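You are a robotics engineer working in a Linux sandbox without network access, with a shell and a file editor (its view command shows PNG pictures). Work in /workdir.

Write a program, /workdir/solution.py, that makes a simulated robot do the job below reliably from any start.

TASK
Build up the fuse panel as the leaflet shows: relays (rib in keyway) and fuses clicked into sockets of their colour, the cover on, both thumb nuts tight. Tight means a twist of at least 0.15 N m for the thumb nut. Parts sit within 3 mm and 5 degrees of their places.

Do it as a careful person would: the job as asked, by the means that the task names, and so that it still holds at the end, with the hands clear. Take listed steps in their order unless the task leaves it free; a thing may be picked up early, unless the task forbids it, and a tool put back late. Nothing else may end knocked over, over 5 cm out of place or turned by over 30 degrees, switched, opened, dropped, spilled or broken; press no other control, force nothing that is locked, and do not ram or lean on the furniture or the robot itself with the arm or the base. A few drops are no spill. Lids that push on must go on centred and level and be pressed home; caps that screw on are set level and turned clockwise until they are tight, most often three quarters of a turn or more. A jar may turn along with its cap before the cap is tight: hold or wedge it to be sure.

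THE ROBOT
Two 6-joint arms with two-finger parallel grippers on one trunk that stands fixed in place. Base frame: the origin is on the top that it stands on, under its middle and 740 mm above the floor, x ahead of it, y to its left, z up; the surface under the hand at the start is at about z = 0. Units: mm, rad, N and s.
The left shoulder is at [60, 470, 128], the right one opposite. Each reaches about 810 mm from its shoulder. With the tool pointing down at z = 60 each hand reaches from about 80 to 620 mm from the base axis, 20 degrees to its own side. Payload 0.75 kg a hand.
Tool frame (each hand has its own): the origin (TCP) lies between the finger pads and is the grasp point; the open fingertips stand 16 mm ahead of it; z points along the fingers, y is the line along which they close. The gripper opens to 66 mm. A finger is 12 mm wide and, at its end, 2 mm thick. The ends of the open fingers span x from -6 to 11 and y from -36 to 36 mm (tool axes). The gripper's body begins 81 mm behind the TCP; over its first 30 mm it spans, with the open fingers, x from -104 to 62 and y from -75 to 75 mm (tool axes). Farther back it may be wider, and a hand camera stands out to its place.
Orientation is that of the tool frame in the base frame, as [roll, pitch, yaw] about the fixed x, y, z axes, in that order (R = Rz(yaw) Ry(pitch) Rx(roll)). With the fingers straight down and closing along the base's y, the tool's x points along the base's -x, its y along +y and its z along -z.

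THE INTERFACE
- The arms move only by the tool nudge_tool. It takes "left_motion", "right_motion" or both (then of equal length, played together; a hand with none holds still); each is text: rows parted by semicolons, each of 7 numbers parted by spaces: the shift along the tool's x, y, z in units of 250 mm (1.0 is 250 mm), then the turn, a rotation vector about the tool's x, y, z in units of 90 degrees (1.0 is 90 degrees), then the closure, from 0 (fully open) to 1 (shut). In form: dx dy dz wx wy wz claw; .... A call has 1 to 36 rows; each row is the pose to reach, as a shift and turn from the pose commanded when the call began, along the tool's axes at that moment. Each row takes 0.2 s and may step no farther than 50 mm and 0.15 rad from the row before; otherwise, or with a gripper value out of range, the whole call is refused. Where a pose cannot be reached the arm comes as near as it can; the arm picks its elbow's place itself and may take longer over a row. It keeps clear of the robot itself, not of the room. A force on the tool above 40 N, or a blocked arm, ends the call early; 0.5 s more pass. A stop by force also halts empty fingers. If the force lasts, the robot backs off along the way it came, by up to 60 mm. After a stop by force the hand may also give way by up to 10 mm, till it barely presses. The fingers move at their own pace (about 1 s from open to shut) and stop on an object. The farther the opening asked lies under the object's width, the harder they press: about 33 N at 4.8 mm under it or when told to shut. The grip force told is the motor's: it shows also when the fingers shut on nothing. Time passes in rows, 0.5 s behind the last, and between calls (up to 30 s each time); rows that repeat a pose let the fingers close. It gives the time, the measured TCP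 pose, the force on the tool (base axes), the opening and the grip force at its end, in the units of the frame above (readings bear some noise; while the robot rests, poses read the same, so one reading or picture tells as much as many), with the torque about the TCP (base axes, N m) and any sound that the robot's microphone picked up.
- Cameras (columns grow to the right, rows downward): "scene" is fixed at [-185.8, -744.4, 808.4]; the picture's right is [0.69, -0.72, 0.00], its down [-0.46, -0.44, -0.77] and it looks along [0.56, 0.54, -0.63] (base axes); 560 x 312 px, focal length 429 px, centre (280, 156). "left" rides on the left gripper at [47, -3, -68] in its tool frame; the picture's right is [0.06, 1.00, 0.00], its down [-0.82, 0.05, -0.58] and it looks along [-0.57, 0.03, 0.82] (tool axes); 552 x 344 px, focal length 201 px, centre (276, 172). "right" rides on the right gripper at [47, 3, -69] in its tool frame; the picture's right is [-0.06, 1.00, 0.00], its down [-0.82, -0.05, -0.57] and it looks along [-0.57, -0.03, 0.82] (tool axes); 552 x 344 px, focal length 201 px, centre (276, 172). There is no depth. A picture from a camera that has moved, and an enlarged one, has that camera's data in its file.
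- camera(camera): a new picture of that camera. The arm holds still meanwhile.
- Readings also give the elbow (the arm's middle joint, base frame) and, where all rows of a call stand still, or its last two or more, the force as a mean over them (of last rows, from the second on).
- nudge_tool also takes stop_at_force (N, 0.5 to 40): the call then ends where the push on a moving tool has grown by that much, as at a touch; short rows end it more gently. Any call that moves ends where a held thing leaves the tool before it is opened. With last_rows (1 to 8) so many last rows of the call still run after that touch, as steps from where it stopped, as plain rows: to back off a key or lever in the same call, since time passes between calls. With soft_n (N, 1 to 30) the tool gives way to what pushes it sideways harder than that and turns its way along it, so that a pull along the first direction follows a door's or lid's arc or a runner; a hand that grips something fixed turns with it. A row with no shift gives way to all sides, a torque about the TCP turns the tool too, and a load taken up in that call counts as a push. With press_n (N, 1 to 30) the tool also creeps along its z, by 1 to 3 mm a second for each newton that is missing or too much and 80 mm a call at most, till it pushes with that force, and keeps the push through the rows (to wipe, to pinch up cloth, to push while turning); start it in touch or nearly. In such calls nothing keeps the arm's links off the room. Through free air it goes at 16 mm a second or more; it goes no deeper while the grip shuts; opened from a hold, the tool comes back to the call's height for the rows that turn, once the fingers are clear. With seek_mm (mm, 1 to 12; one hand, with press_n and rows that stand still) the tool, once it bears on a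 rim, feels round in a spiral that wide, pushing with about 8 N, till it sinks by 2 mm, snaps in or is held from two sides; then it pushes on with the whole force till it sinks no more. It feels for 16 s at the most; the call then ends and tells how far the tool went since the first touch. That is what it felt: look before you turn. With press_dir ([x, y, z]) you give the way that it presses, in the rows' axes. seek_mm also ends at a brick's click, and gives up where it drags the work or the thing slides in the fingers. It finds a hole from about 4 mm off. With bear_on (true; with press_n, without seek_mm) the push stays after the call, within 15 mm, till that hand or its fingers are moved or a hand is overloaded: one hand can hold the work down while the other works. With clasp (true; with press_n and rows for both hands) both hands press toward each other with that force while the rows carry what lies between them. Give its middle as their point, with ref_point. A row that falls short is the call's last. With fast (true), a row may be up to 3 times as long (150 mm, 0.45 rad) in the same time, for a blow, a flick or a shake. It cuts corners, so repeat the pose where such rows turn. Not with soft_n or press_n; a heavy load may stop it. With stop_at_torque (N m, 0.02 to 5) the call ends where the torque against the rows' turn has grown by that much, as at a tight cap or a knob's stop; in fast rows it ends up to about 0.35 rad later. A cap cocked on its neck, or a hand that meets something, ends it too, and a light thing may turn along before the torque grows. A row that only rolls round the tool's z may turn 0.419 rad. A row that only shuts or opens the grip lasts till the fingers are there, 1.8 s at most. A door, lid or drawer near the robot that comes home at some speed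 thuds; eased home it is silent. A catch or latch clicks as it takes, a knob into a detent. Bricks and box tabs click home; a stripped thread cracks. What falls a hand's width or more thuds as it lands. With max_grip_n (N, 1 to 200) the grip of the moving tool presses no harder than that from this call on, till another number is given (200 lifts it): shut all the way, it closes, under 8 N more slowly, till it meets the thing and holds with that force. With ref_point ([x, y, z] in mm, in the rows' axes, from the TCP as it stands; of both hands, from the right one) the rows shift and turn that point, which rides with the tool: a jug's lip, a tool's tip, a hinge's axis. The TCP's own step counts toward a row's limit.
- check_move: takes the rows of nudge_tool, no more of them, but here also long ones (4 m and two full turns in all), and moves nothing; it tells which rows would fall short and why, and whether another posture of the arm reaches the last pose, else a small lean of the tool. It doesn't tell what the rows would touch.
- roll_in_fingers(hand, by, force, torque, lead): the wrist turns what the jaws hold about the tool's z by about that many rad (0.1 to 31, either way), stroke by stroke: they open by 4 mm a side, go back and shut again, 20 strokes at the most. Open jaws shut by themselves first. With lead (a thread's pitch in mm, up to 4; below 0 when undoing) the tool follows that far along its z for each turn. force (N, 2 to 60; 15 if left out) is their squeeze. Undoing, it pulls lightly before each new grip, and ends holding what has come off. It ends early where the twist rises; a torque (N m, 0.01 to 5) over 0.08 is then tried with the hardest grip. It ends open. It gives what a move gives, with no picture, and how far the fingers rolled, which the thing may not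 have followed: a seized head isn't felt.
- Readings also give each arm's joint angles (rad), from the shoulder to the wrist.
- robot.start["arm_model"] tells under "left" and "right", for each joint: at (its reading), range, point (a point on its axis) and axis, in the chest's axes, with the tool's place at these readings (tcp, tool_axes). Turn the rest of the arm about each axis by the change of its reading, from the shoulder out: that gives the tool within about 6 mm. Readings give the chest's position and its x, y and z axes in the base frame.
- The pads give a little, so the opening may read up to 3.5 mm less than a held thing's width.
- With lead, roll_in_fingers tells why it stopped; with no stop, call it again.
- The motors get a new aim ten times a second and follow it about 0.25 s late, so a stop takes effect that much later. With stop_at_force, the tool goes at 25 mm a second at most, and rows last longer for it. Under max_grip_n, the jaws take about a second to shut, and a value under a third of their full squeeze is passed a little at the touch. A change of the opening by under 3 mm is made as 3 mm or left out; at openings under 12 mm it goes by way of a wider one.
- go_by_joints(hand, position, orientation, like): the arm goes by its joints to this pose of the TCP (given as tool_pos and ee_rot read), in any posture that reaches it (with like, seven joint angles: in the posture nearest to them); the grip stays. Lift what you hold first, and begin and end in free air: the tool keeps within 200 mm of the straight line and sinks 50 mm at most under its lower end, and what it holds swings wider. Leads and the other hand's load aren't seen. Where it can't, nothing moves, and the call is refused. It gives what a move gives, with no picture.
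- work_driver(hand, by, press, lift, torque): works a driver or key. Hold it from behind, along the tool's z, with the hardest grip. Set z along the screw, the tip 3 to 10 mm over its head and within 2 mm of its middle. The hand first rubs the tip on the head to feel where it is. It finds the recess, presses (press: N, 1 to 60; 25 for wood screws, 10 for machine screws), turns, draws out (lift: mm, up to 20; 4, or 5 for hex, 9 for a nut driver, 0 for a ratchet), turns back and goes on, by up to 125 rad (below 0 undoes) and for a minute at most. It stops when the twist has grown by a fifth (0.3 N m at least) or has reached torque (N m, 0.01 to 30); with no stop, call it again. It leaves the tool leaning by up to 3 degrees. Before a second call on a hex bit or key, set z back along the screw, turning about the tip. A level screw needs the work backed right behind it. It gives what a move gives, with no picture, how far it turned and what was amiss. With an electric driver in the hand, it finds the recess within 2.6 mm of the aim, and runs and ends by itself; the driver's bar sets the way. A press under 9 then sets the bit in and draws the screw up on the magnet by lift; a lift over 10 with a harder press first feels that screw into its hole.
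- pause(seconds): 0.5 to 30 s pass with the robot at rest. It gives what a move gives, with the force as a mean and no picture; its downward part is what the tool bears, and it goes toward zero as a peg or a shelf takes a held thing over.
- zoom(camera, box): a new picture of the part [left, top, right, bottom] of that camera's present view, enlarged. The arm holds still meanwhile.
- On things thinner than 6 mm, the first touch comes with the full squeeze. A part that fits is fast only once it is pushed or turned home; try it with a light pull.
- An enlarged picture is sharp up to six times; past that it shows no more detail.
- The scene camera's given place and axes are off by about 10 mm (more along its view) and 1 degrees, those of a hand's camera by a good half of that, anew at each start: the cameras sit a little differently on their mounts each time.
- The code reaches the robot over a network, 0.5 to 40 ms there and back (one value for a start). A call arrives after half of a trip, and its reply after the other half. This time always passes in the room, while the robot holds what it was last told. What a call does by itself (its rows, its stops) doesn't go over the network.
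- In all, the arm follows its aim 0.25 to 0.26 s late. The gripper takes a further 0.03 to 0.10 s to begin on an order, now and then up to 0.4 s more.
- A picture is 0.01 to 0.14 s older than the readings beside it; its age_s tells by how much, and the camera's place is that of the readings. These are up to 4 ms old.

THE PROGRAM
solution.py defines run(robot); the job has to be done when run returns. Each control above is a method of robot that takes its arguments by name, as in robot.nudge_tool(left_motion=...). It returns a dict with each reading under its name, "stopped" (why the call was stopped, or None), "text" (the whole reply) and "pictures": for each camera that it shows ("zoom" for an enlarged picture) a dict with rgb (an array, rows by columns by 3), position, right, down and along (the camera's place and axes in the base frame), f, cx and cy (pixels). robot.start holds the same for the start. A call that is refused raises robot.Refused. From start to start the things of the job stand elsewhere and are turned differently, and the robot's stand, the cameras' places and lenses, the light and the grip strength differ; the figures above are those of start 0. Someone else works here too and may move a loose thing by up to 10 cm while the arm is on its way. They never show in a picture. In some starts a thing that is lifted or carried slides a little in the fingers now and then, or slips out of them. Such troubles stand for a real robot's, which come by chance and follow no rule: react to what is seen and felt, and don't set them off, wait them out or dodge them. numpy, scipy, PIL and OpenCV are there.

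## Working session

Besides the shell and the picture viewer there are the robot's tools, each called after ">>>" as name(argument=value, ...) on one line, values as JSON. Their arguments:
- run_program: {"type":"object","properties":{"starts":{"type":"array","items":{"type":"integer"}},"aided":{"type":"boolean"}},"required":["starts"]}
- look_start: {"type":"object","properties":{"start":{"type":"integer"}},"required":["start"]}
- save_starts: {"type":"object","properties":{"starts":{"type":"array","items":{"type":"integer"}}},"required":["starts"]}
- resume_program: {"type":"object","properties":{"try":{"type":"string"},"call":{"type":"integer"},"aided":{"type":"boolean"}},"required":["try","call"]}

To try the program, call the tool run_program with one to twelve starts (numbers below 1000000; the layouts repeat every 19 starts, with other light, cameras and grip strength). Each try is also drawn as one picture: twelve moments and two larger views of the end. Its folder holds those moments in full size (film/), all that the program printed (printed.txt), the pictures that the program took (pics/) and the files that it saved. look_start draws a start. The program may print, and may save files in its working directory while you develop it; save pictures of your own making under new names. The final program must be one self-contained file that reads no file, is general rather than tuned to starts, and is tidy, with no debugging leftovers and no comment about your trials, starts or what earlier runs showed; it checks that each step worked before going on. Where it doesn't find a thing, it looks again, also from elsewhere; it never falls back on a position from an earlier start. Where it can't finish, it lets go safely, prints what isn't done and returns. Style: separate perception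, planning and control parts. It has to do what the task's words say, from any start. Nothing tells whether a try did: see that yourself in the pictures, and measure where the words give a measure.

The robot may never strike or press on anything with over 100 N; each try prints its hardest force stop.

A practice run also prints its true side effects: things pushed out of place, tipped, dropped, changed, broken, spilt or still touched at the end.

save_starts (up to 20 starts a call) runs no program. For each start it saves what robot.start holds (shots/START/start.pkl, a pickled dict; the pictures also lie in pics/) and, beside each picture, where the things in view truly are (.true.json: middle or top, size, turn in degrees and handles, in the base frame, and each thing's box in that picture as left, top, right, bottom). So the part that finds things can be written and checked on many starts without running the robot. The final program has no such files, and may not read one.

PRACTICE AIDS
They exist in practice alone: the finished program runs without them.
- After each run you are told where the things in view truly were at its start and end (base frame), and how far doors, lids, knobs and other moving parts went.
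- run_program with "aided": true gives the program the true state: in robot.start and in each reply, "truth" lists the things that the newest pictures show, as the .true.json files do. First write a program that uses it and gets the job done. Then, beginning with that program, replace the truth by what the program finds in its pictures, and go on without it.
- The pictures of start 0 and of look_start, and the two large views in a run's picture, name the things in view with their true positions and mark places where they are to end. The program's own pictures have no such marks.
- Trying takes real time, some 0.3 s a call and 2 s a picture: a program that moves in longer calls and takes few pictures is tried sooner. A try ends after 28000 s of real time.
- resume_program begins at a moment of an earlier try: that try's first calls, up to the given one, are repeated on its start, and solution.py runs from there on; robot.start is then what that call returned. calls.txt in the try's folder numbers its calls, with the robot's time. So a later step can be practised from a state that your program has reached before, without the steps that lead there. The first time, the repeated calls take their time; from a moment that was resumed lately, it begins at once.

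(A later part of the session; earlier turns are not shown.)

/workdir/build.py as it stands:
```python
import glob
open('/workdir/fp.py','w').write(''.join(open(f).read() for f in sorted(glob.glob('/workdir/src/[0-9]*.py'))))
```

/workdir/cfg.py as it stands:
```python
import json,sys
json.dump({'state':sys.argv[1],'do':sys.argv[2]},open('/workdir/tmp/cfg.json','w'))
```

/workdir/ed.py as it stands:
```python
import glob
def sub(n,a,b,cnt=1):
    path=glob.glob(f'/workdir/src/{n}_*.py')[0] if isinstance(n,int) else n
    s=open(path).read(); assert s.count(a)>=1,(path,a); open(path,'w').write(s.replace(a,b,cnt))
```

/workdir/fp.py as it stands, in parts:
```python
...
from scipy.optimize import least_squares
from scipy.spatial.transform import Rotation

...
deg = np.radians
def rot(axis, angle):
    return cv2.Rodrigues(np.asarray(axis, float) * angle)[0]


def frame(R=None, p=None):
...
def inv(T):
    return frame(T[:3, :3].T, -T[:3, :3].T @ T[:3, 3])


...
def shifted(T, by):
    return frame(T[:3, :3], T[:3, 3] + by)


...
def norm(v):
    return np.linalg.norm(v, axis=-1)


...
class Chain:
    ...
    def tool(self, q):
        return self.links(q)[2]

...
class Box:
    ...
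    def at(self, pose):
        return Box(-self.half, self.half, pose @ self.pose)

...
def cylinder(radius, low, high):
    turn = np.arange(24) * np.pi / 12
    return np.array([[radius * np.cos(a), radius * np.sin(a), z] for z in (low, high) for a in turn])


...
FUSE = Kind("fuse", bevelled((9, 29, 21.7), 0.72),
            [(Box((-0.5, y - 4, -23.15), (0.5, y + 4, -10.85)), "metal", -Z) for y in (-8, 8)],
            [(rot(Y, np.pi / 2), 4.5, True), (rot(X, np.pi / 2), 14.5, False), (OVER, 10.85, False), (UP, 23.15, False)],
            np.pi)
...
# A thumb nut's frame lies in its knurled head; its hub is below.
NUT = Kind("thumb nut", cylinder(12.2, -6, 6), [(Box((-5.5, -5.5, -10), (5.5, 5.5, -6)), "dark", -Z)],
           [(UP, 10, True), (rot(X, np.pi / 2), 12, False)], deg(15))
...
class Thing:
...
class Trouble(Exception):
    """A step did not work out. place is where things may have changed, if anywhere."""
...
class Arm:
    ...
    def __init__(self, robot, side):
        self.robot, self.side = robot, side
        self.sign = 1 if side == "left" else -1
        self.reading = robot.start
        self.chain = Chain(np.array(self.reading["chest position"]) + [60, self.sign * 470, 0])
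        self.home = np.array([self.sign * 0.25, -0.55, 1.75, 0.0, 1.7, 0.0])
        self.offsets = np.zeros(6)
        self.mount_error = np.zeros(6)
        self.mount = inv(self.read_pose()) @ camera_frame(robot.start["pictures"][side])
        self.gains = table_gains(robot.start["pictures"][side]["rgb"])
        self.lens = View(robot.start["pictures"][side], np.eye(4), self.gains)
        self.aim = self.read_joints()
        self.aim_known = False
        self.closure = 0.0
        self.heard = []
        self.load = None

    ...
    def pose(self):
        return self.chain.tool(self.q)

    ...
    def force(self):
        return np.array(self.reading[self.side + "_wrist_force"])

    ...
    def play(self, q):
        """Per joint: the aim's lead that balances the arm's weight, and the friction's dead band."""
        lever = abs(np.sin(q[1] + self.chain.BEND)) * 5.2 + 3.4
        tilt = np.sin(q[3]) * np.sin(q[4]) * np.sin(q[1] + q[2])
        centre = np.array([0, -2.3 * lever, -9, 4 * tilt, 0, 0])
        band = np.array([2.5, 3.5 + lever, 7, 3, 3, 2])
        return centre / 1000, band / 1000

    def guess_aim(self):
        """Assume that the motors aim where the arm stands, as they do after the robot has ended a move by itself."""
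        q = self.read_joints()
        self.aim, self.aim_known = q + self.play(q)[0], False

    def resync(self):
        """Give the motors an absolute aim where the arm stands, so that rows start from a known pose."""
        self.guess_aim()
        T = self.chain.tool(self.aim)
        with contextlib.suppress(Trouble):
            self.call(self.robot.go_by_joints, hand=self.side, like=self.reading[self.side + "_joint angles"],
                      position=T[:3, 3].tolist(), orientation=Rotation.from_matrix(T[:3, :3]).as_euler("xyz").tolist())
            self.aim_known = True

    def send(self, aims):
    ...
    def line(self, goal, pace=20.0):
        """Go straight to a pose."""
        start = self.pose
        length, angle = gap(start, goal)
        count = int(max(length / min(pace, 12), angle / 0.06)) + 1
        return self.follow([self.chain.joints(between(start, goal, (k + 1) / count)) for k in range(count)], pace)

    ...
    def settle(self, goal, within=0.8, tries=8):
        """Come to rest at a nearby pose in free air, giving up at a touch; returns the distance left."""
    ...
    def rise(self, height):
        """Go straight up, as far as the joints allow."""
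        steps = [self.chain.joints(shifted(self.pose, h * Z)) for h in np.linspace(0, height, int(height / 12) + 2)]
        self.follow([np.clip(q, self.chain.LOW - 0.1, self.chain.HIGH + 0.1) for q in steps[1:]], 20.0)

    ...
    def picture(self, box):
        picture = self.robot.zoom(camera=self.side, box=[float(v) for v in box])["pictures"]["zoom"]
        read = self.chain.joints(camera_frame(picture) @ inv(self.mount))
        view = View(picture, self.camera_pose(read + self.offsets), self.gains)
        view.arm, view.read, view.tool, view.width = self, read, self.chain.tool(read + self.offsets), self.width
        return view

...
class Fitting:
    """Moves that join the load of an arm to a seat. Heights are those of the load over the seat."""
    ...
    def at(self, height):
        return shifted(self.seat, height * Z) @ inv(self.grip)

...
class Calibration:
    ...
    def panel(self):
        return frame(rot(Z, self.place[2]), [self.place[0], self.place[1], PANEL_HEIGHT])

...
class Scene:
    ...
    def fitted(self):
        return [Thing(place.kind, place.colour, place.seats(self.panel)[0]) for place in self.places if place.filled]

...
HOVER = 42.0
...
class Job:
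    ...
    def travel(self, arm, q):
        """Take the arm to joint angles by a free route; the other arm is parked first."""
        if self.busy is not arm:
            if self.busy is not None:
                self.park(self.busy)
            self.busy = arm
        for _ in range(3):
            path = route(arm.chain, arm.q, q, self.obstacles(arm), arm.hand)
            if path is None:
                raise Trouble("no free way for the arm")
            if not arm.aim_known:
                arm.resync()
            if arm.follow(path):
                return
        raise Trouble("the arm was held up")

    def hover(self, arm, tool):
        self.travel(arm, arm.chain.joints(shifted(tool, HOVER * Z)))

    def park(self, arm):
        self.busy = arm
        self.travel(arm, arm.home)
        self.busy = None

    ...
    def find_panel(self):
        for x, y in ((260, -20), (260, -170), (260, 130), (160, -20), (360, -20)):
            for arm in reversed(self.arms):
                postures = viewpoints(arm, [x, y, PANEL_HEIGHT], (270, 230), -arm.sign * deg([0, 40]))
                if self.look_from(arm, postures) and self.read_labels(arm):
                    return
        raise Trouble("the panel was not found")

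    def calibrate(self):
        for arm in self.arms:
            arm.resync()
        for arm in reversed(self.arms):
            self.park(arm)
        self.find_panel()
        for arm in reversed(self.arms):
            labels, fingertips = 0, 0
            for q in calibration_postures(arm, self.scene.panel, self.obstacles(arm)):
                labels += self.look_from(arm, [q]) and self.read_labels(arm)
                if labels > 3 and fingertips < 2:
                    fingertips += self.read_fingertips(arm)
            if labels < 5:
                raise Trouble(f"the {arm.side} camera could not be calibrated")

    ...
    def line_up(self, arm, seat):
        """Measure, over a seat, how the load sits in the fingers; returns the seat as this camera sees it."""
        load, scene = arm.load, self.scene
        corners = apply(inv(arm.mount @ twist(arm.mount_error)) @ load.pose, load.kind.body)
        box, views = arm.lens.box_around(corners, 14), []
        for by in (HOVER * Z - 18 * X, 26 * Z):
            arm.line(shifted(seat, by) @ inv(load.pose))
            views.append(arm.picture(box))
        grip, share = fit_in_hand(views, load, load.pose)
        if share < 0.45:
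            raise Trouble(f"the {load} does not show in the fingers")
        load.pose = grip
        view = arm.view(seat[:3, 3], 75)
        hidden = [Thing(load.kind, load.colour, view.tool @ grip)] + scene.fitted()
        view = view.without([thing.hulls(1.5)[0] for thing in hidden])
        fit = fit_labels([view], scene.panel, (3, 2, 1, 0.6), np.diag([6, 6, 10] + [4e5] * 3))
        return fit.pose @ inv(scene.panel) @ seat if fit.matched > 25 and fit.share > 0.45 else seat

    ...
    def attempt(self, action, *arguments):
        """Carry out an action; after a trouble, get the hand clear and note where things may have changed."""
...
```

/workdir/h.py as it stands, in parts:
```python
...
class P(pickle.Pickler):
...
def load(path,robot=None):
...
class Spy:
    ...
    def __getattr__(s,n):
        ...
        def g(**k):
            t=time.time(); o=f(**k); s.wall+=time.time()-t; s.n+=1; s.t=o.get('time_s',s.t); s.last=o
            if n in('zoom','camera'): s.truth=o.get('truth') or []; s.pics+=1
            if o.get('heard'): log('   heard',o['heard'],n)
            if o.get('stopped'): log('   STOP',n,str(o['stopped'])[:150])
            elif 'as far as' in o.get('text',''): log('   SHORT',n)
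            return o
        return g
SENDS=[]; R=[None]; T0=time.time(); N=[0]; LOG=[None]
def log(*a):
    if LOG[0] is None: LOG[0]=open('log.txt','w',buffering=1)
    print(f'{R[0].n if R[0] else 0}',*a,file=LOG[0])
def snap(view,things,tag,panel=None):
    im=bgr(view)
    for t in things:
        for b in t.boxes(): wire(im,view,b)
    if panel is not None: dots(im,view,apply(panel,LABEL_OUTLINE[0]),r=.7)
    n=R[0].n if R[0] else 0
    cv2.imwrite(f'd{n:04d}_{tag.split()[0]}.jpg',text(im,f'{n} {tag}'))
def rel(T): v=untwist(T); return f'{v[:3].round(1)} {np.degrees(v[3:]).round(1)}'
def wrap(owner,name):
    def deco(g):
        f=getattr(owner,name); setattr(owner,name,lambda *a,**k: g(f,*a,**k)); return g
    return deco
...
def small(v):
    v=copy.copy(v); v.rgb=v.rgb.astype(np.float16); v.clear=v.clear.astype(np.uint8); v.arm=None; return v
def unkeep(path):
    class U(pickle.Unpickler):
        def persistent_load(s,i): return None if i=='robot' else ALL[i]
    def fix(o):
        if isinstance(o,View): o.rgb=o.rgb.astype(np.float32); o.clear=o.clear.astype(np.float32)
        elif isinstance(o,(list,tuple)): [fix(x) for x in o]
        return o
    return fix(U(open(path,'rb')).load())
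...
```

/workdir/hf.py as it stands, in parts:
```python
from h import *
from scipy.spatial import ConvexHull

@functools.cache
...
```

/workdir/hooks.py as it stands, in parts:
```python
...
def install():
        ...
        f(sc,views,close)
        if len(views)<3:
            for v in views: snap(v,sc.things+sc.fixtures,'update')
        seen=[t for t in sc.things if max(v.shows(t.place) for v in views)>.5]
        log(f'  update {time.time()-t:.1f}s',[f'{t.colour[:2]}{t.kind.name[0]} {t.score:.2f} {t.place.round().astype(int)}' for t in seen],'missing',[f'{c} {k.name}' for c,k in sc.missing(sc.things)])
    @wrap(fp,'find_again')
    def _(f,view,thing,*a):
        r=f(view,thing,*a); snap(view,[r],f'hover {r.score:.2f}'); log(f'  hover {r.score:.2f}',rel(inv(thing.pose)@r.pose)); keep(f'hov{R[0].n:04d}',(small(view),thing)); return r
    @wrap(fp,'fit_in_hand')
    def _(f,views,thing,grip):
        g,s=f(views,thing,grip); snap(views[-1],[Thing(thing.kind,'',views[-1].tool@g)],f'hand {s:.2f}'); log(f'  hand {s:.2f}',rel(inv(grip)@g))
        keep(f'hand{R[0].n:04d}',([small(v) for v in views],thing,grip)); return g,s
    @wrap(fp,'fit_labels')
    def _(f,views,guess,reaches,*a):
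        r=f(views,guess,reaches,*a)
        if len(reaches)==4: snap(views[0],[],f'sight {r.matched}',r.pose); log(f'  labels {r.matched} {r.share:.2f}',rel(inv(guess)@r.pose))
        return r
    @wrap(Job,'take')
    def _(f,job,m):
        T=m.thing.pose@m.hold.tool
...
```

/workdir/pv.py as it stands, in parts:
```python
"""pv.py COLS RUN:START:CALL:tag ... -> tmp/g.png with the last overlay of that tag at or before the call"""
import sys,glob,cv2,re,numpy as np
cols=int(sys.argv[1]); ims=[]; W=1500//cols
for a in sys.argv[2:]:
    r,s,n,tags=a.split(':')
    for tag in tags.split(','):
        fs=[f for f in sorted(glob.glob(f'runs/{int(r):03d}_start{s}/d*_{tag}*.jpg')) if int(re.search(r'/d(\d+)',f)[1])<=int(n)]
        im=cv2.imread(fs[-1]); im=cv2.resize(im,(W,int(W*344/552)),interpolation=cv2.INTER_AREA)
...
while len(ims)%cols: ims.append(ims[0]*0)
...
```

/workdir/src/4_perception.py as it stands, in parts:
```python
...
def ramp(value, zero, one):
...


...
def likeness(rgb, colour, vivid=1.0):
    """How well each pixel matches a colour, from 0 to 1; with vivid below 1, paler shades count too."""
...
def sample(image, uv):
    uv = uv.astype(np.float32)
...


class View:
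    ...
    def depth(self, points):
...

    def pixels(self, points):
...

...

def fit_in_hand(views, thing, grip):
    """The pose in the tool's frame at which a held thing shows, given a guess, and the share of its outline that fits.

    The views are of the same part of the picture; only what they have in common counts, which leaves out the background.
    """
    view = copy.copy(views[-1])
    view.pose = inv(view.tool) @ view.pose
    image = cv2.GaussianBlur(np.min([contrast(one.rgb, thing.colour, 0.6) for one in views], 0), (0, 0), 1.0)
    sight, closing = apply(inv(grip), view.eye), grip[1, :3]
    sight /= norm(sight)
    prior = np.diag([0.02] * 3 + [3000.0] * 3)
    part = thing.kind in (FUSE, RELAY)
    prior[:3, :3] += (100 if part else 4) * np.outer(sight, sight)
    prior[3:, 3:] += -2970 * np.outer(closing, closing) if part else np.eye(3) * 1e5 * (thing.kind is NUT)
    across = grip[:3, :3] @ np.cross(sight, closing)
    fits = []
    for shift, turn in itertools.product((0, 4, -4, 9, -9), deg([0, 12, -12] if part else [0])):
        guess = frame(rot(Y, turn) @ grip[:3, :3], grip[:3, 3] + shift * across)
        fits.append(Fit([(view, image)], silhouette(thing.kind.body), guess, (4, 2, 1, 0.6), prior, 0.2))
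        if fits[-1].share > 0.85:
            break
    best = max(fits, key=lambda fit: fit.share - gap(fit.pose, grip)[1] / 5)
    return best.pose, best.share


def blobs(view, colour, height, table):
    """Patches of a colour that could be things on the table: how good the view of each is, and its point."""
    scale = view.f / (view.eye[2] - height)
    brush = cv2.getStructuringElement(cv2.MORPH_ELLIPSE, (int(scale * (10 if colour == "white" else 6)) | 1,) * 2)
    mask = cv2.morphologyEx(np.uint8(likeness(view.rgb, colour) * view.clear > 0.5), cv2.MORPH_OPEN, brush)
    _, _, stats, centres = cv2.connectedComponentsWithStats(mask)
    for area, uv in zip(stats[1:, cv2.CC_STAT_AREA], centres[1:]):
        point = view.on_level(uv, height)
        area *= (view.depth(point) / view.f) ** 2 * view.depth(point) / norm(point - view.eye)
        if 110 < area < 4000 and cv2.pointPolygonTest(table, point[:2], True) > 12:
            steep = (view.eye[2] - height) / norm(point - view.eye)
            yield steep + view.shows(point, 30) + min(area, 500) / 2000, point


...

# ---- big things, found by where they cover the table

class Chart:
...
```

View /workdir/tmp/g.png

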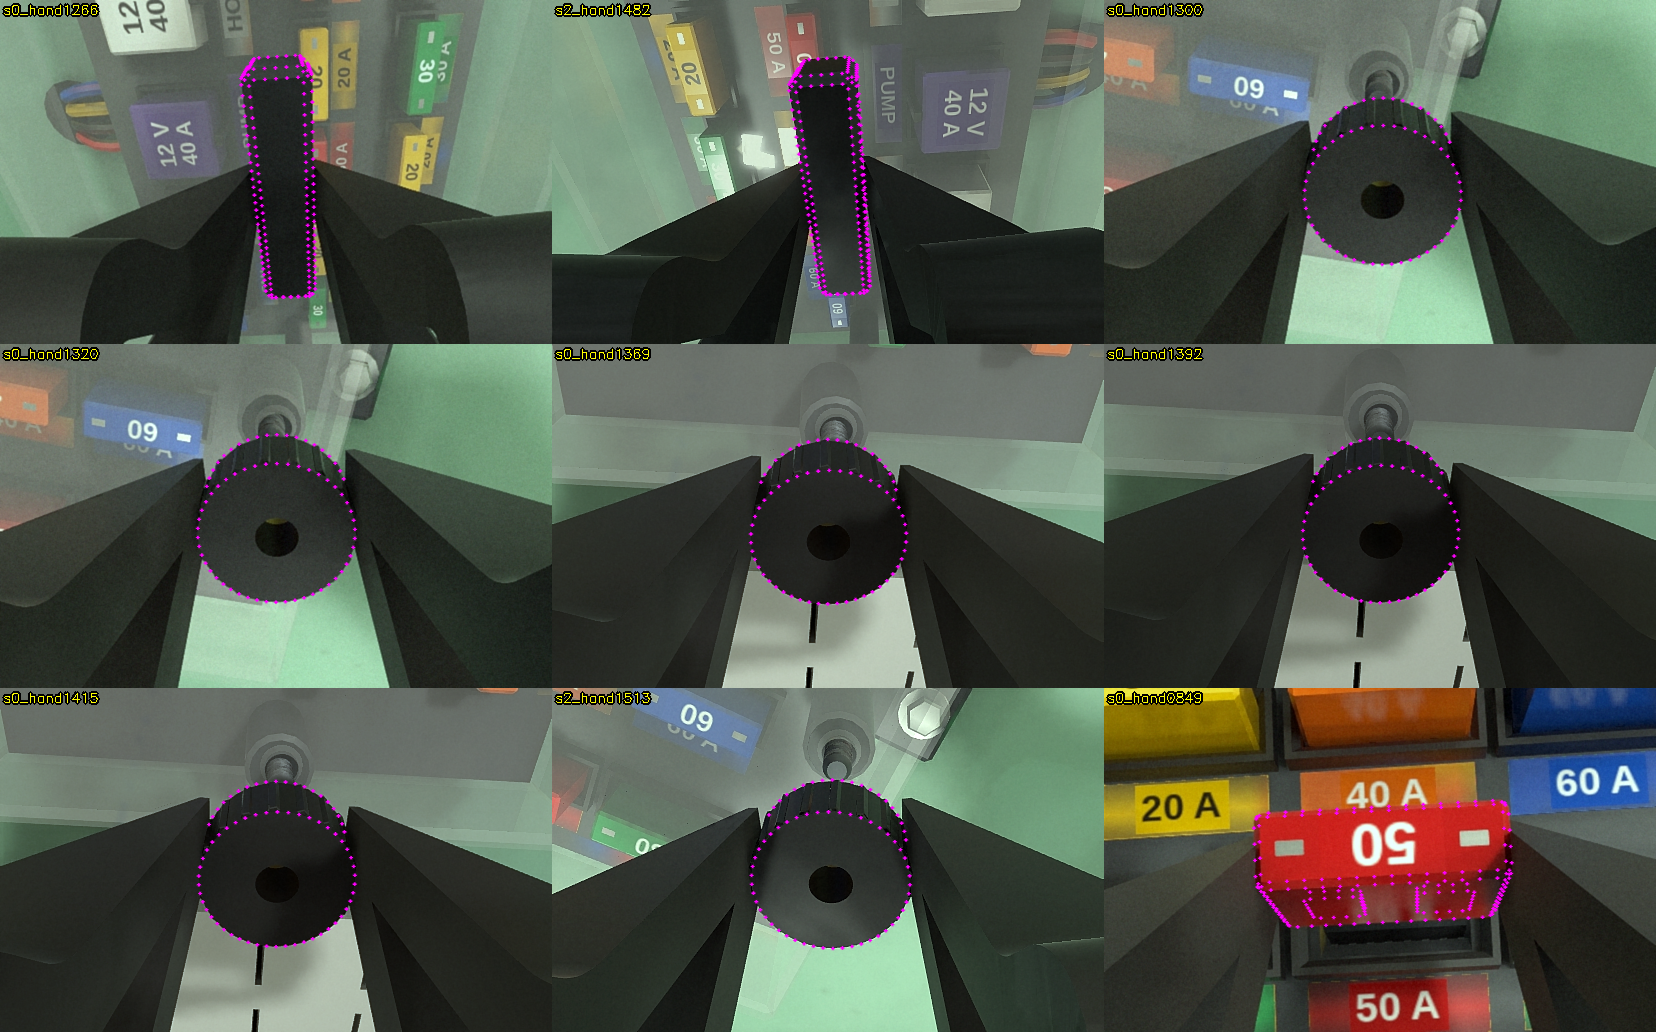

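```bash
cd /workdir; export OMP_NUM_THREADS=1 OPENBLAS_NUM_THREADS=1; cat > tmp/e2.py <<'E'
from ed import sub
import re
s=open('src/4_perception.py').read()
a=s.index('def fit_in_hand'); b=s.index('def blobs')
s=s[:a]+s[b:]
new='''# ---- a thing in the fingers

@functools.cache
def creases(kind):
    """Points along the edges of a body and its blades: place, direction, and the normals of the two faces."""
    rows = []
    for corners in [kind.body] + [box.corners() for box, _, _ in kind.trimmings if kind is FUSE]:
        hull = ConvexHull(corners)
        for one, others in enumerate(hull.neighbors):
            for other in others[others > one]:
                normals = hull.equations[[one, other], :3]
                a, b = corners[np.intersect1d(hull.simplices[one], hull.simplices[other])]
                count = round(norm(b - a) / 2) * (normals[0] @ normals[1] < 0.9)
                rows += [(a + (b - a) * (k + 0.5) / count, (b - a) / norm(b - a), *normals) for k in range(count)]
    return tuple(np.array(column, np.float32) for column in zip(*rows))


def lasting_edges(views):
    """Thin edges that all the views have in common, upright ones and level ones; strong ones count 1."""
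    maps = []
    for upright in (1, 0):
        smooth = [cv2.GaussianBlur(np.log(view.rgb + 12), (0, 0), 2.5 - 1.3 * upright, sigmaY=1.2 + 0.6 * upright)
                  for view in views]
        slope = np.min([norm(cv2.Sobel(image, -1, upright, 1 - upright)) / 8 for image in smooth], 0)
        crest = slope >= cv2.dilate(slope, np.ones((3 - 2 * upright, 1 + 2 * upright)))
        maps.append(crest * slope ** 2 / (slope ** 2 + 0.013 ** 2))
    return maps


class HandFit:
    """The pose in the tool's frame at which a held thing shows, and the share of its edges that fit there.

    The views are of the same part of the picture, with the hand in different places, so the
    background drops out. The thing may have slid along the pads and swung about the closing line.
    """

    # Blur (mm), candidates kept, then steps and their numbers: swing (degrees), across, sideways, along the sight.
    SEARCH = ((0.5, 6, (4, 0.7, 0.8, 3), (8, 14, 2, 1)), (0.3, 3, (1.5, 0.3, 0.3, 1), (2, 2, 2, 2)),
              (0.18, 1, (0.6, 0.12, 0.15, 0.4), (2, 2, 1, 2)))

    def __init__(self, views, load):
        self.load, self.lens = load, copy.copy(views[-1])
        self.lens.pose = inv(self.lens.tool) @ self.lens.pose
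        sight = (load.place - self.lens.eye) * [1, 0, 1]
        self.axes = np.array([np.cross(Y, sight) / norm(sight), Y, sight / norm(sight)])
        edges, scale = lasting_edges(views), self.lens.f / self.lens.depth(load.place)
        coloured = cv2.blur(np.mean([likeness(view.rgb, load.colour, 0.5) for view in views], 0), (5, 5))
        self.coloured = 0.4 + 0.6 * ramp(cv2.dilate(coloured, np.ones((int(2 * scale) | 1,) * 2)), 0.1, 0.6)
        best = [(0.0, 0.0, 0.0, np.zeros(3))]
        for blur, keep, steps, counts in self.SEARCH:
            self.edges = [np.minimum(cv2.GaussianBlur(one, (0, 0), blur * scale) * 2.5 * blur * scale, 1) for one in edges]
            swings, *lines = [np.arange(-n, n + 1) * step for step, n in zip(steps, counts)]
            grid = np.stack(np.meshgrid(*lines), -1).reshape(-1, 3)
            found = [self.best_shift(swing + by, shift + grid) for _, _, swing, shift in best for by in deg(swings)]
            best = sorted(found, key=lambda one: -one[0])[:keep]
        _, self.share, swing, shift = best[0]
        self.pose = frame(rot(Y, swing) @ load.pose[:3, :3], load.place + shift @ self.axes)

    def best_shift(self, swing, shifts):
        """The best of the shifts for the thing swung by an angle: merit, share, swing and shift."""
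        points, tangents, *normals = creases(self.load.kind)
        R, places = rot(Y, swing) @ self.load.pose[:3, :3], self.load.place + shifts @ self.axes
        toward = ((self.lens.eye - places) @ R)[:, None].astype(np.float32) - points
        half = self.load.kind.size / 2 - 0.3
        ends = np.array([(side * half - points) / (toward + 1e-6) for side in (-1, 1)])
        enters, leaves = ends.min(0).max(-1), ends.max(0).min(-1)
        seen = np.logical_or(*((toward * normal).sum(-1) > 0 for normal in normals)) & ((enters > leaves) | (leaves < 0.02))
        weight = seen * norm(np.cross(toward, tangents)) / norm(toward)
        uv = self.lens.pixels(places[:, None] + points @ R.T)
        found = np.where(abs(tangents @ R[1]) > 0.7, sample(self.edges[1], uv), sample(self.edges[0], uv))
        found *= np.where((abs(points) < half + 0.4).all(1), sample(self.coloured, uv), 0.7)
        odd = np.minimum(norm(shifts / [3, 0.8, 1.5]) ** 2 + (swing / deg(4)) ** 2, 9 + norm(shifts / [6, 0.8, 3]) ** 2)
        merit = ((found - 0.35) * weight).sum(1) - odd / 2
        k = merit.argmax()
        return merit[k], found[k] @ weight[k] / weight[k].sum(), swing, shifts[k]


# ---- big things, found by where they cover the table
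'''
s=s.replace('# ---- big things, found by where they cover the table\n',new)
open('src/4_perception.py','w').write(s)
sub(1,'from scipy.spatial.transform','from scipy.spatial import ConvexHull\nfrom scipy.spatial.transform')
sub(2,'cylinder(12.2, -6, 6)','cylinder(12.05, -6, 6)')
sub(8,'''        for by in (HOVER * Z - 18 * X, 26 * Z):
            arm.line(shifted(seat, by) @ inv(load.pose))
            views.append(arm.picture(box))
        grip, share = fit_in_hand(views, load, load.pose)
        if share < 0.45:
            raise Trouble(f"the {load} does not show in the fingers")
        load.pose = grip
        view = arm.view(seat[:3, 3], 75)
        hidden = [Thing(load.kind, load.colour, view.tool @ grip)] + scene.fitted()''','''        for by in ((-14, 6, HOVER), (7, -6, 34), (0, 0, 26)):
            arm.line(shifted(seat, by) @ inv(load.pose))
            views.append(arm.picture(box))
        grip = HandFit(views, load)
        if grip.share < 0.35:
            raise Trouble(f"the {load} does not show in the fingers")
        load.pose = grip.pose
        view = arm.view(seat[:3, 3], 75)
        hidden = [Thing(load.kind, load.colour, view.tool @ load.pose)] + scene.fitted()''')
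sub(8,'''            if not arm.aim_known:
                arm.resync()
''','''            arm.resync()
''')
sub(8,'''        for arm in self.arms:
            arm.resync()
        for arm in reversed(self.arms):
            self.park(arm)''','''        for arm in reversed(self.arms):
            self.park(arm)''')
sub(3,'        self.aim_known = False\n','')
sub(3,'self.aim, self.aim_known = q + self.play(q)[0], False','self.aim = q + self.play(q)[0]')
sub(3,'            self.aim_known = True\n','')
sub('hooks.py','''    @wrap(fp,'fit_in_hand')
    def _(f,views,thing,grip):
        g,s=f(views,thing,grip); snap(views[-1],[Thing(thing.kind,'',views[-1].tool@g)],f'hand {s:.2f}'); log(f'  hand {s:.2f}',rel(inv(grip)@g))
        keep(f'hand{R[0].n:04d}',([small(v) for v in views],thing,grip)); return g,s''','''    @wrap(HandFit,'__init__')
    def _(f,fit,views,thing):
        f(fit,views,thing); g,s,grip=fit.pose,fit.share,thing.pose; snap(views[-1],[Thing(thing.kind,'',views[-1].tool@g)],f'hand {s:.2f}'); log(f'  hand {s:.2f}',rel(inv(grip)@g))
        keep(f'hand{R[0].n:04d}',([small(v) for v in views],thing,grip))''')
sub('h.py','''            t=time.time(); o=f(**k)''','''            if time.time()-T0>LIMIT[0]: raise SystemExit('WALL LIMIT')
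            t=time.time(); o=f(**k)''')
sub('h.py','SENDS=[];','LIMIT=[4800]; SENDS=[];')
E
python3 tmp/e2.py; python3 build.py; python3 - <<'E'
from h import *
for n in 's0_hand1266 s0_hand1300 s0_hand1369 s2_hand1513 s0_hand0849 s0_hand0165'.split():
    v,t,g=unkeep(f'tmp/hands/{n}.pkl'); t=Thing(t.kind,t.colour,g); t0=time.time(); f=HandFit(v,t); print(n,round(f.share,2),rel(inv(g)@f.pose),round(time.time()-t0,1))
E
python3 pv.py 2 30:0:860:sight 30:2:1060:sight 30:0:240:sight 30:1:810:sight
```

```text
s0_hand1266 0.56 [ 0.3 -0.   2.2] [-0.4  0.   0. ] 1.1
s0_hand1300 0.69 [ 0.5 -1.2  0.2] [-1.5 -0.4  0. ] 0.4
s0_hand1369 0.69 [ 0.2 -1.3 -0.9] [-0.4 -0.1  0. ] 0.4
s2_hand1513 0.7 [0.2 0.  0.7] [-1.3 -0.7  0. ] 0.4
s0_hand0849 0.82 [-0.7 -0.2  1.3] [ 0.  -0.6  0. ] 1.1
s0_hand0165 0.7 [-0.1 -1.4 -1.1] [0. 0. 0.] 1.1
```

View /workdir/tmp/g.png

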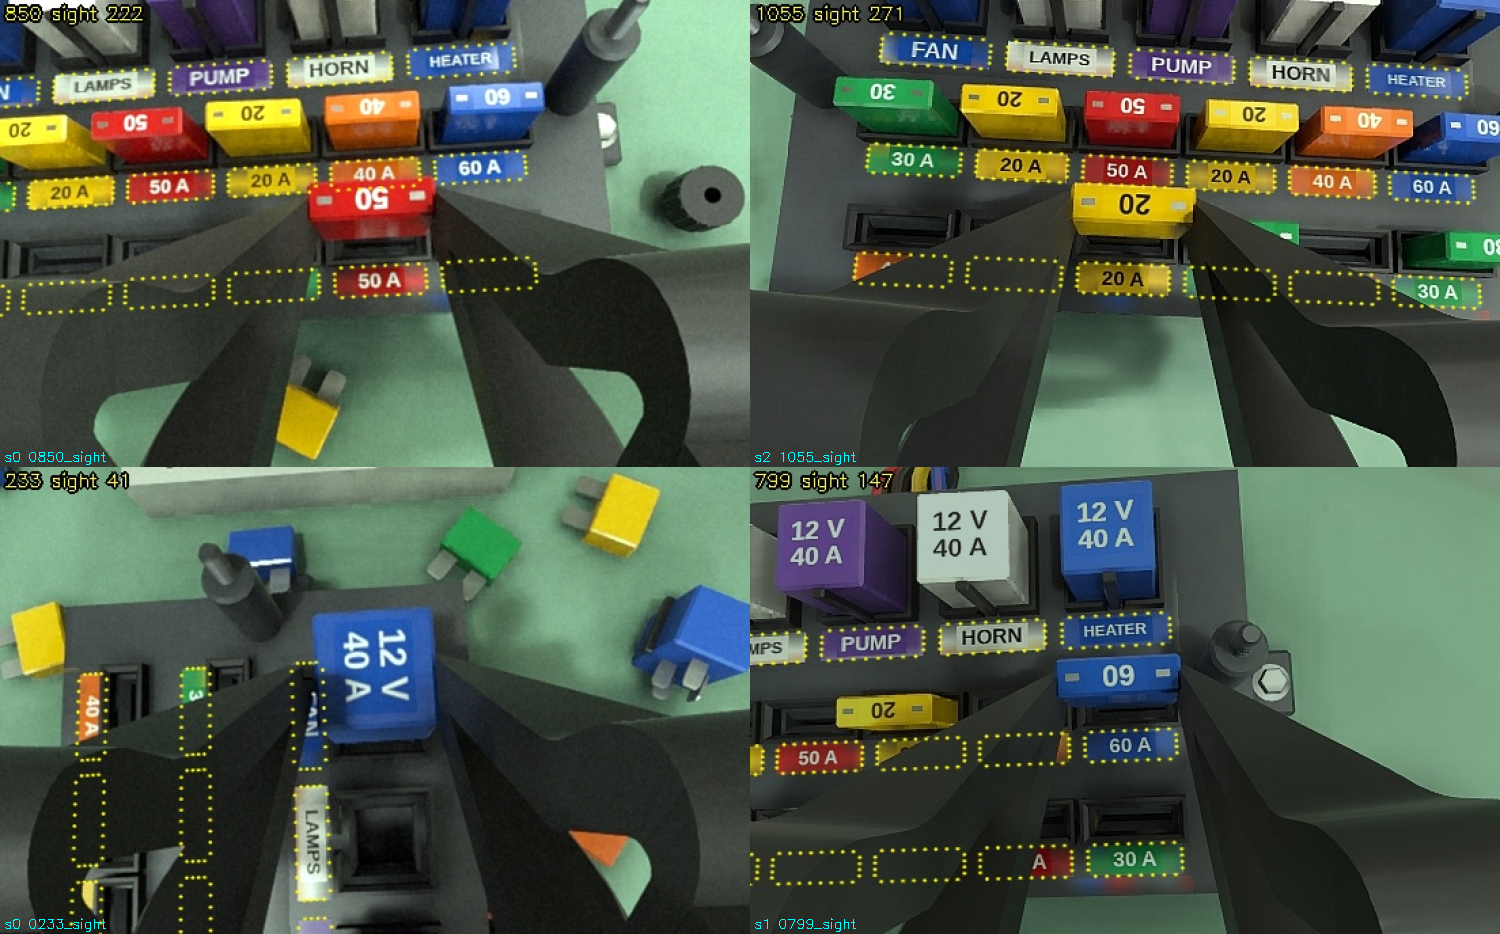

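```bash
cd /workdir; cat > x2.py <<'E'
from h import *
import h
def go(job):
    step=job.scene.steps[2]
    def offer(arm,seat,engage):
        job.hover(arm,shifted(seat,-14*X)@inv(arm.load.pose))
        for dx,dy in [(0,0)]+[(d,0) for d in(1,-1,1.7,-1.7,2.4,-2.4,3.2,-3.2)]+[(0,d) for d in(1,-1,1.7,-1.7,2.4,-2.4,3.2,-3.2)]+[(0,0)]:
            s=job.line_up(arm,seat); P=job.scene.panel[:3,:3]
            f=Fitting(arm,shifted(s,P@[dx,dy,0]))
            off=lambda: (P.T@((arm.pose@f.grip)[:3,3]-s[:3,3])).round(1)
            arm.line(f.at(19)); arm.settle(f.at(17),0.5); rec=[f'{off()}']
            for hh in(14.5,12.5,10.5,8.5):
                arm.line(f.at(hh),5); rec.append(f'{off()} F{arm.force.round().astype(int)}')
                if arm.force[2]>9: break
            log('  TRIAL',dx,dy,*rec); arm.rise(22)
        raise SystemExit('done')
    job.offer=offer
    for _ in range(8): job.attempt(job.fetch,step[2:4])
E
python3 cfg.py none 'import x2; x2.go(job)'
```

```text
(no output)
```

>>> run_program(starts=[0,2])

```text
start 0: the program crashed; ended at 175 s after 167 calls; force stops 0; side effects: none; picture: runs/031_start0/film.png
truly, at the start (base frame, mm): panel cover middle [345.0, -480.0, 29.0], turned 135.0 degrees; blue relay middle [440.0, 61.0, 14.0], turned -157.0 degrees; white relay middle [333.0, 409.0, 14.0], turned -95.0 degrees; purple relay middle [432.0, 435.0, 14.0], turned 84.0 degrees; white relay middle [546.0, 190.0, 14.0], turned -4.0 degrees; blue relay middle [569.0, 351.0, 14.0], turned 121.0 degrees; yellow blade fuse middle [421.0, 130.0, 5.0], turned 63.0 degrees; red blade fuse middle [489.0, 251.0, 5.0], turned -48.0 degrees; yellow blade fuse middle [168.0, -71.0, 5.0], turned -118.0 degrees; orange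 blade fuse middle [402.0, -1.0, 5.0], turned -36.0 degrees; blue blade fuse middle [124.0, 177.0, 5.0], turned 108.0 degrees; orange blade fuse middle [407.0, -103.0, 5.0], turned -48.0 degrees; blue blade fuse middle [268.0, 113.0, 9.0], turned -178.0 degrees; yellow blade fuse middle [162.0, 84.0, 5.0], turned 104.0 degrees; green blade fuse middle [162.0, 301.0, 5.0], turned 10.0 degrees; red blade fuse middle [108.0, -37.0, 5.0], turned 121.0 degrees
truly, at the end (base frame, mm): panel cover middle [345.0, -480.0, 29.0], turned 135.0 degrees; blue relay middle [440.0, 61.0, 14.0], turned -157.0 degrees; white relay middle [333.0, 409.0, 14.0], turned -95.0 degrees; purple relay middle [432.0, 435.0, 14.0], turned 84.0 degrees; white relay middle [546.0, 190.0, 14.0], turned -4.0 degrees; blue relay middle [569.0, 351.0, 14.0], turned 121.0 degrees; green blade fuse middle [462.0, -21.0, 5.0], turned -45.0 degrees; yellow blade fuse middle [421.0, 130.0, 5.0], turned 63.0 degrees; red blade fuse middle [489.0, 251.0, 5.0], turned -48.0 degrees; yellow blade fuse middle [168.0, -71.0, 5.0], turned -118.0 degrees; orange blade fuse middle [402.0, -1.0, 5.0], turned -36.0 degrees; blue blade fuse middle [124.0, 177.0, 5.0], turned 108.0 degrees; orange blade fuse middle [407.0, -103.0, 5.0], turned -48.0 degrees; blue blade fuse middle [268.0, 113.0, 9.0], turned -178.0 degrees; yellow blade fuse middle [162.0, 84.0, 5.0], turned 104.0 degrees; green blade fuse middle [162.0, 301.0, 5.0], turned 10.0 degrees
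Can't get local object 'go.<locals>.offer'
calls 167 sim 175 wall 145 in calls 112 pics 54
Traceback (most recent call last):
  File "/workdir/h.py", line 80, in run
    exec(cfg['do'],dict(globals(),job=job,robot=robot))
    ~~~~^^^^^^^^^^^^^^^^^^^^^^^^^^^^^^^^^^^^^^^^^^^^^^^
  File "<string>", line 1, in <module>
  File "/workdir/x2.py", line 18, in go
    for _ in range(8): job.attempt(job.fetch,step[2:4])
                       ~~~~~~~~~~~^^^^^^^^^^^^^^^^^^^^^
  File "/workdir/h.py", line 54, in <lambda>
    f=getattr(owner,name); setattr(owner,name,lambda *a,**k: g(f,*a,**k)); return g
                                                             ~^^^^^^^^^^
  File "/workdir/hooks.py", line 5, in _
    save(job,f'state{R[0].n:04d}.pkl',R[0].n); log(f'== {step.__name__} sim {R[0].t:.0f} wall {time.time()-T0:.0f}')
    ~~~~^^^^^^^^^^^^^^^^^^^^^^^^^^^^^^^^^^^^^
  File "/workdir/h.py", line 26, in save
    def save(job,path,n): P(open(path,'wb')).dump((job,n))
                          ~~~~~~~~~~~~~~~~~~~~~~~^^^^^^^^^
AttributeError: Can't get local object 'go.<locals>.offer'

start 2: the program crashed; ended at 185 s after 165 calls; force stops 0; side effects: none; picture: runs/031_start2/film.png
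truly, at the start (base frame, mm): panel cover middle [337.0, -384.0, 29.0], turned 127.0 degrees; blue relay middle [418.0, 277.0, 14.0], turned 56.0 degrees; white relay middle [371.0, 511.0, 14.0], turned 162.0 degrees; purple relay middle [270.0, 561.0, 14.0], turned 97.0 degrees; white relay middle [538.0, 466.0, 14.0], turned -99.0 degrees; blue relay middle [442.0, 173.0, 14.0], turned -104.0 degrees; green blade fuse middle [432.0, 124.0, 5.0], turned 120.0 degrees; yellow blade fuse middle [459.0, 537.0, 5.0], turned 160.0 degrees; red blade fuse middle [241.0, 245.0, 5.0], turned 75.0 degrees; yellow blade fuse middle [420.0, 59.0, 5.0], turned 17.0 degrees; orange blade fuse middle [51.0, 141.0, 5.0], turned 82.0 degrees; blue blade fuse middle [384.0, 109.0, 5.0], turned -127.0 degrees; orange blade fuse middle [384.0, -92.0, 5.0], turned -92.0 degrees; blue blade fuse middle [496.0, 405.0, 5.0], turned -171.0 degrees; yellow blade fuse middle [442.0, 346.0, 5.0], turned -8.0 degrees; green blade fuse middle [428.0, 227.0, 5.0], turned -96.0 degrees
truly, at the end (base frame, mm): panel cover middle [337.0, -384.0, 29.0], turned 127.0 degrees; blue relay middle [418.0, 277.0, 14.0], turned 56.0 degrees; white relay middle [371.0, 511.0, 14.0], turned 162.0 degrees; purple relay middle [270.0, 561.0, 14.0], turned 97.0 degrees; white relay middle [538.0, 466.0, 14.0], turned -99.0 degrees; blue relay middle [442.0, 173.0, 14.0], turned -104.0 degrees; green blade fuse middle [432.0, 124.0, 5.0], turned 120.0 degrees; yellow blade fuse middle [459.0, 537.0, 5.0], turned 160.0 degrees; red blade fuse middle [241.0, 245.0, 5.0], turned 75.0 degrees; yellow blade fuse middle [420.0, 59.0, 5.0], turned 17.0 degrees; orange blade fuse middle [51.0, 141.0, 5.0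], turned 82.0 degrees; blue blade fuse middle [384.0, 109.0, 5.0], turned -127.0 degrees; orange blade fuse middle [384.0, -92.0, 5.0], turned -92.0 degrees; blue blade fuse middle [496.0, 405.0, 5.0], turned -171.0 degrees; yellow blade fuse middle [442.0, 346.0, 5.0], turned -8.0 degrees; green blade fuse middle [428.0, 227.0, 5.0], turned -96.0 degrees
Can't get local object 'go.<locals>.offer'
calls 165 sim 185 wall 148 in calls 114 pics 52
Traceback (most recent call last):
  File "/workdir/h.py", line 80, in run
    exec(cfg['do'],dict(globals(),job=job,robot=robot))
    ~~~~^^^^^^^^^^^^^^^^^^^^^^^^^^^^^^^^^^^^^^^^^^^^^^^
  File "<string>", line 1, in <module>
  File "/workdir/x2.py", line 18, in go
    for _ in range(8): job.attempt(job.fetch,step[2:4])
                       ~~~~~~~~~~~^^^^^^^^^^^^^^^^^^^^^
  File "/workdir/h.py", line 54, in <lambda>
    f=getattr(owner,name); setattr(owner,name,lambda *a,**k: g(f,*a,**k)); return g
                                                             ~^^^^^^^^^^
  File "/workdir/hooks.py", line 5, in _
    save(job,f'state{R[0].n:04d}.pkl',R[0].n); log(f'== {step.__name__} sim {R[0].t:.0f} wall {time.time()-T0:.0f}')
    ~~~~^^^^^^^^^^^^^^^^^^^^^^^^^^^^^^^^^^^^^
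  File "/workdir/h.py", line 26, in save
    def save(job,path,n): P(open(path,'wb')).dump((job,n))
                          ~~~~~~~~~~~~~~~~~~~~~~~^^^^^^^^^
AttributeError: Can't get local object 'go.<locals>.offer'
```

```bash
cd /workdir; sed -i 's/def offer(arm,seat,engage):/def offer(job,arm,seat,engage):/; s/job.offer=offer/Job.offer=offer/' x2.py; rm -rf runs/031*/pics
```

```text
(no output)
```

>>> run_program(starts=[0,2])

```text
start 0: the program ran to its end; ended at 499 s after 532 calls; force stops 0; side effects: aux fuse is still touched; picture: runs/032_start0/film.png
truly, at the start (base frame, mm): panel cover middle [345.0, -480.0, 29.0], turned 135.0 degrees; blue relay middle [440.0, 61.0, 14.0], turned -157.0 degrees; white relay middle [333.0, 409.0, 14.0], turned -95.0 degrees; purple relay middle [432.0, 435.0, 14.0], turned 84.0 degrees; white relay middle [546.0, 190.0, 14.0], turned -4.0 degrees; blue relay middle [569.0, 351.0, 14.0], turned 121.0 degrees; yellow blade fuse middle [421.0, 130.0, 5.0], turned 63.0 degrees; red blade fuse middle [489.0, 251.0, 5.0], turned -48.0 degrees; yellow blade fuse middle [168.0, -71.0, 5.0], turned -118.0 degrees; orange blade fuse middle [402.0, -1.0, 5.0], turned -36.0 degrees; blue blade fuse middle [124.0, 177.0, 5.0], turned 108.0 degrees; orange blade fuse middle [407.0, -103.0, 5.0], turned -48.0 degrees; blue blade fuse middle [268.0, 113.0, 9.0], turned -178.0 degrees; yellow blade fuse middle [162.0, 84.0, 5.0], turned 104.0 degrees; green blade fuse middle [162.0, 301.0, 5.0], turned 10.0 degrees; red blade fuse middle [108.0, -37.0, 5.0], turned 121.0 degrees
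truly, at the end (base frame, mm): panel cover middle [345.0, -480.0, 29.0], turned 135.0 degrees; blue relay middle [440.0, 61.0, 14.0], turned -157.0 degrees; white relay middle [333.0, 409.0, 14.0], turned -95.0 degrees; purple relay middle [432.0, 435.0, 14.0], turned 84.0 degrees; white relay middle [546.0, 190.0, 14.0], turned -4.0 degrees; blue relay middle [569.0, 351.0, 14.0], turned 121.0 degrees; green blade fuse middle [462.0, -21.0, 5.0], turned -45.0 degrees; yellow blade fuse middle [421.0, 130.0, 5.0], turned 63.0 degrees; red blade fuse middle [489.0, 251.0, 5.0], turned -48.0 degrees; yellow blade fuse middle [168.0, -71.0, 5.0], turned -118.0 degrees; orange blade fuse middle [402.0, -1.0, 5.0], turned -36.0 degrees; orange blade fuse middle [407.0, -103.0, 5.0], turned -48.0 degrees; blue blade fuse middle [268.0, 113.0, 9.0], turned -178.0 degrees; yellow blade fuse middle [228.0, -31.0, 67.0], turned 90.0 degrees; green blade fuse middle [162.0, 301.0, 5.0], turned 10.0 degrees; red blade fuse middle [108.0, -37.0, 5.0], turned 121.0 degrees
EXIT done
calls 532 sim 499 wall 339 in calls 278 pics 126

start 2: the program ran to its end; ended at 476 s after 502 calls; force stops 0; side effects: aux fuse is still touched; picture: runs/032_start2/film.png
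truly, at the start (base frame, mm): panel cover middle [337.0, -384.0, 29.0], turned 127.0 degrees; blue relay middle [418.0, 277.0, 14.0], turned 56.0 degrees; white relay middle [371.0, 511.0, 14.0], turned 162.0 degrees; purple relay middle [270.0, 561.0, 14.0], turned 97.0 degrees; white relay middle [538.0, 466.0, 14.0], turned -99.0 degrees; blue relay middle [442.0, 173.0, 14.0], turned -104.0 degrees; green blade fuse middle [432.0, 124.0, 5.0], turned 120.0 degrees; yellow blade fuse middle [459.0, 537.0, 5.0], turned 160.0 degrees; red blade fuse middle [241.0, 245.0, 5.0], turned 75.0 degrees; yellow blade fuse middle [420.0, 59.0, 5.0], turned 17.0 degrees; orange blade fuse middle [51.0, 141.0, 5.0], turned 82.0 degrees; blue blade fuse middle [384.0, 109.0, 5.0], turned -127.0 degrees; orange blade fuse middle [384.0, -92.0, 5.0], turned -92.0 degrees; blue blade fuse middle [496.0, 405.0, 5.0], turned -171.0 degrees; yellow blade fuse middle [442.0, 346.0, 5.0], turned -8.0 degrees; green blade fuse middle [428.0, 227.0, 5.0], turned -96.0 degrees
truly, at the end (base frame, mm): panel cover middle [337.0, -384.0, 29.0], turned 127.0 degrees; blue relay middle [418.0, 277.0, 14.0], turned 56.0 degrees; white relay middle [371.0, 511.0, 14.0], turned 162.0 degrees; purple relay middle [270.0, 561.0, 14.0], turned 97.0 degrees; white relay middle [538.0, 466.0, 14.0], turned -99.0 degrees; blue relay middle [442.0, 173.0, 14.0], turned -104.0 degrees; green blade fuse middle [432.0, 124.0, 5.0], turned 120.0 degrees; yellow blade fuse middle [226.0, 68.0, 66.0], turned 90.0 degrees; red blade fuse middle [241.0, 245.0, 5.0], turned 75.0 degrees; yellow blade fuse middle [420.0, 59.0, 5.0], turned 17.0 degrees; orange blade fuse middle [51.0, 141.0, 5.0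], turned 82.0 degrees; blue blade fuse middle [384.0, 109.0, 5.0], turned -127.0 degrees; orange blade fuse middle [384.0, -92.0, 5.0], turned -92.0 degrees; blue blade fuse middle [496.0, 405.0, 5.0], turned -171.0 degrees; yellow blade fuse middle [442.0, 346.0, 5.0], turned -8.0 degrees; green blade fuse middle [428.0, 227.0, 5.0], turned -96.0 degrees
Trouble: the yellow fuse does not lie as expected.
EXIT done
calls 502 sim 476 wall 319 in calls 262 pics 127
```

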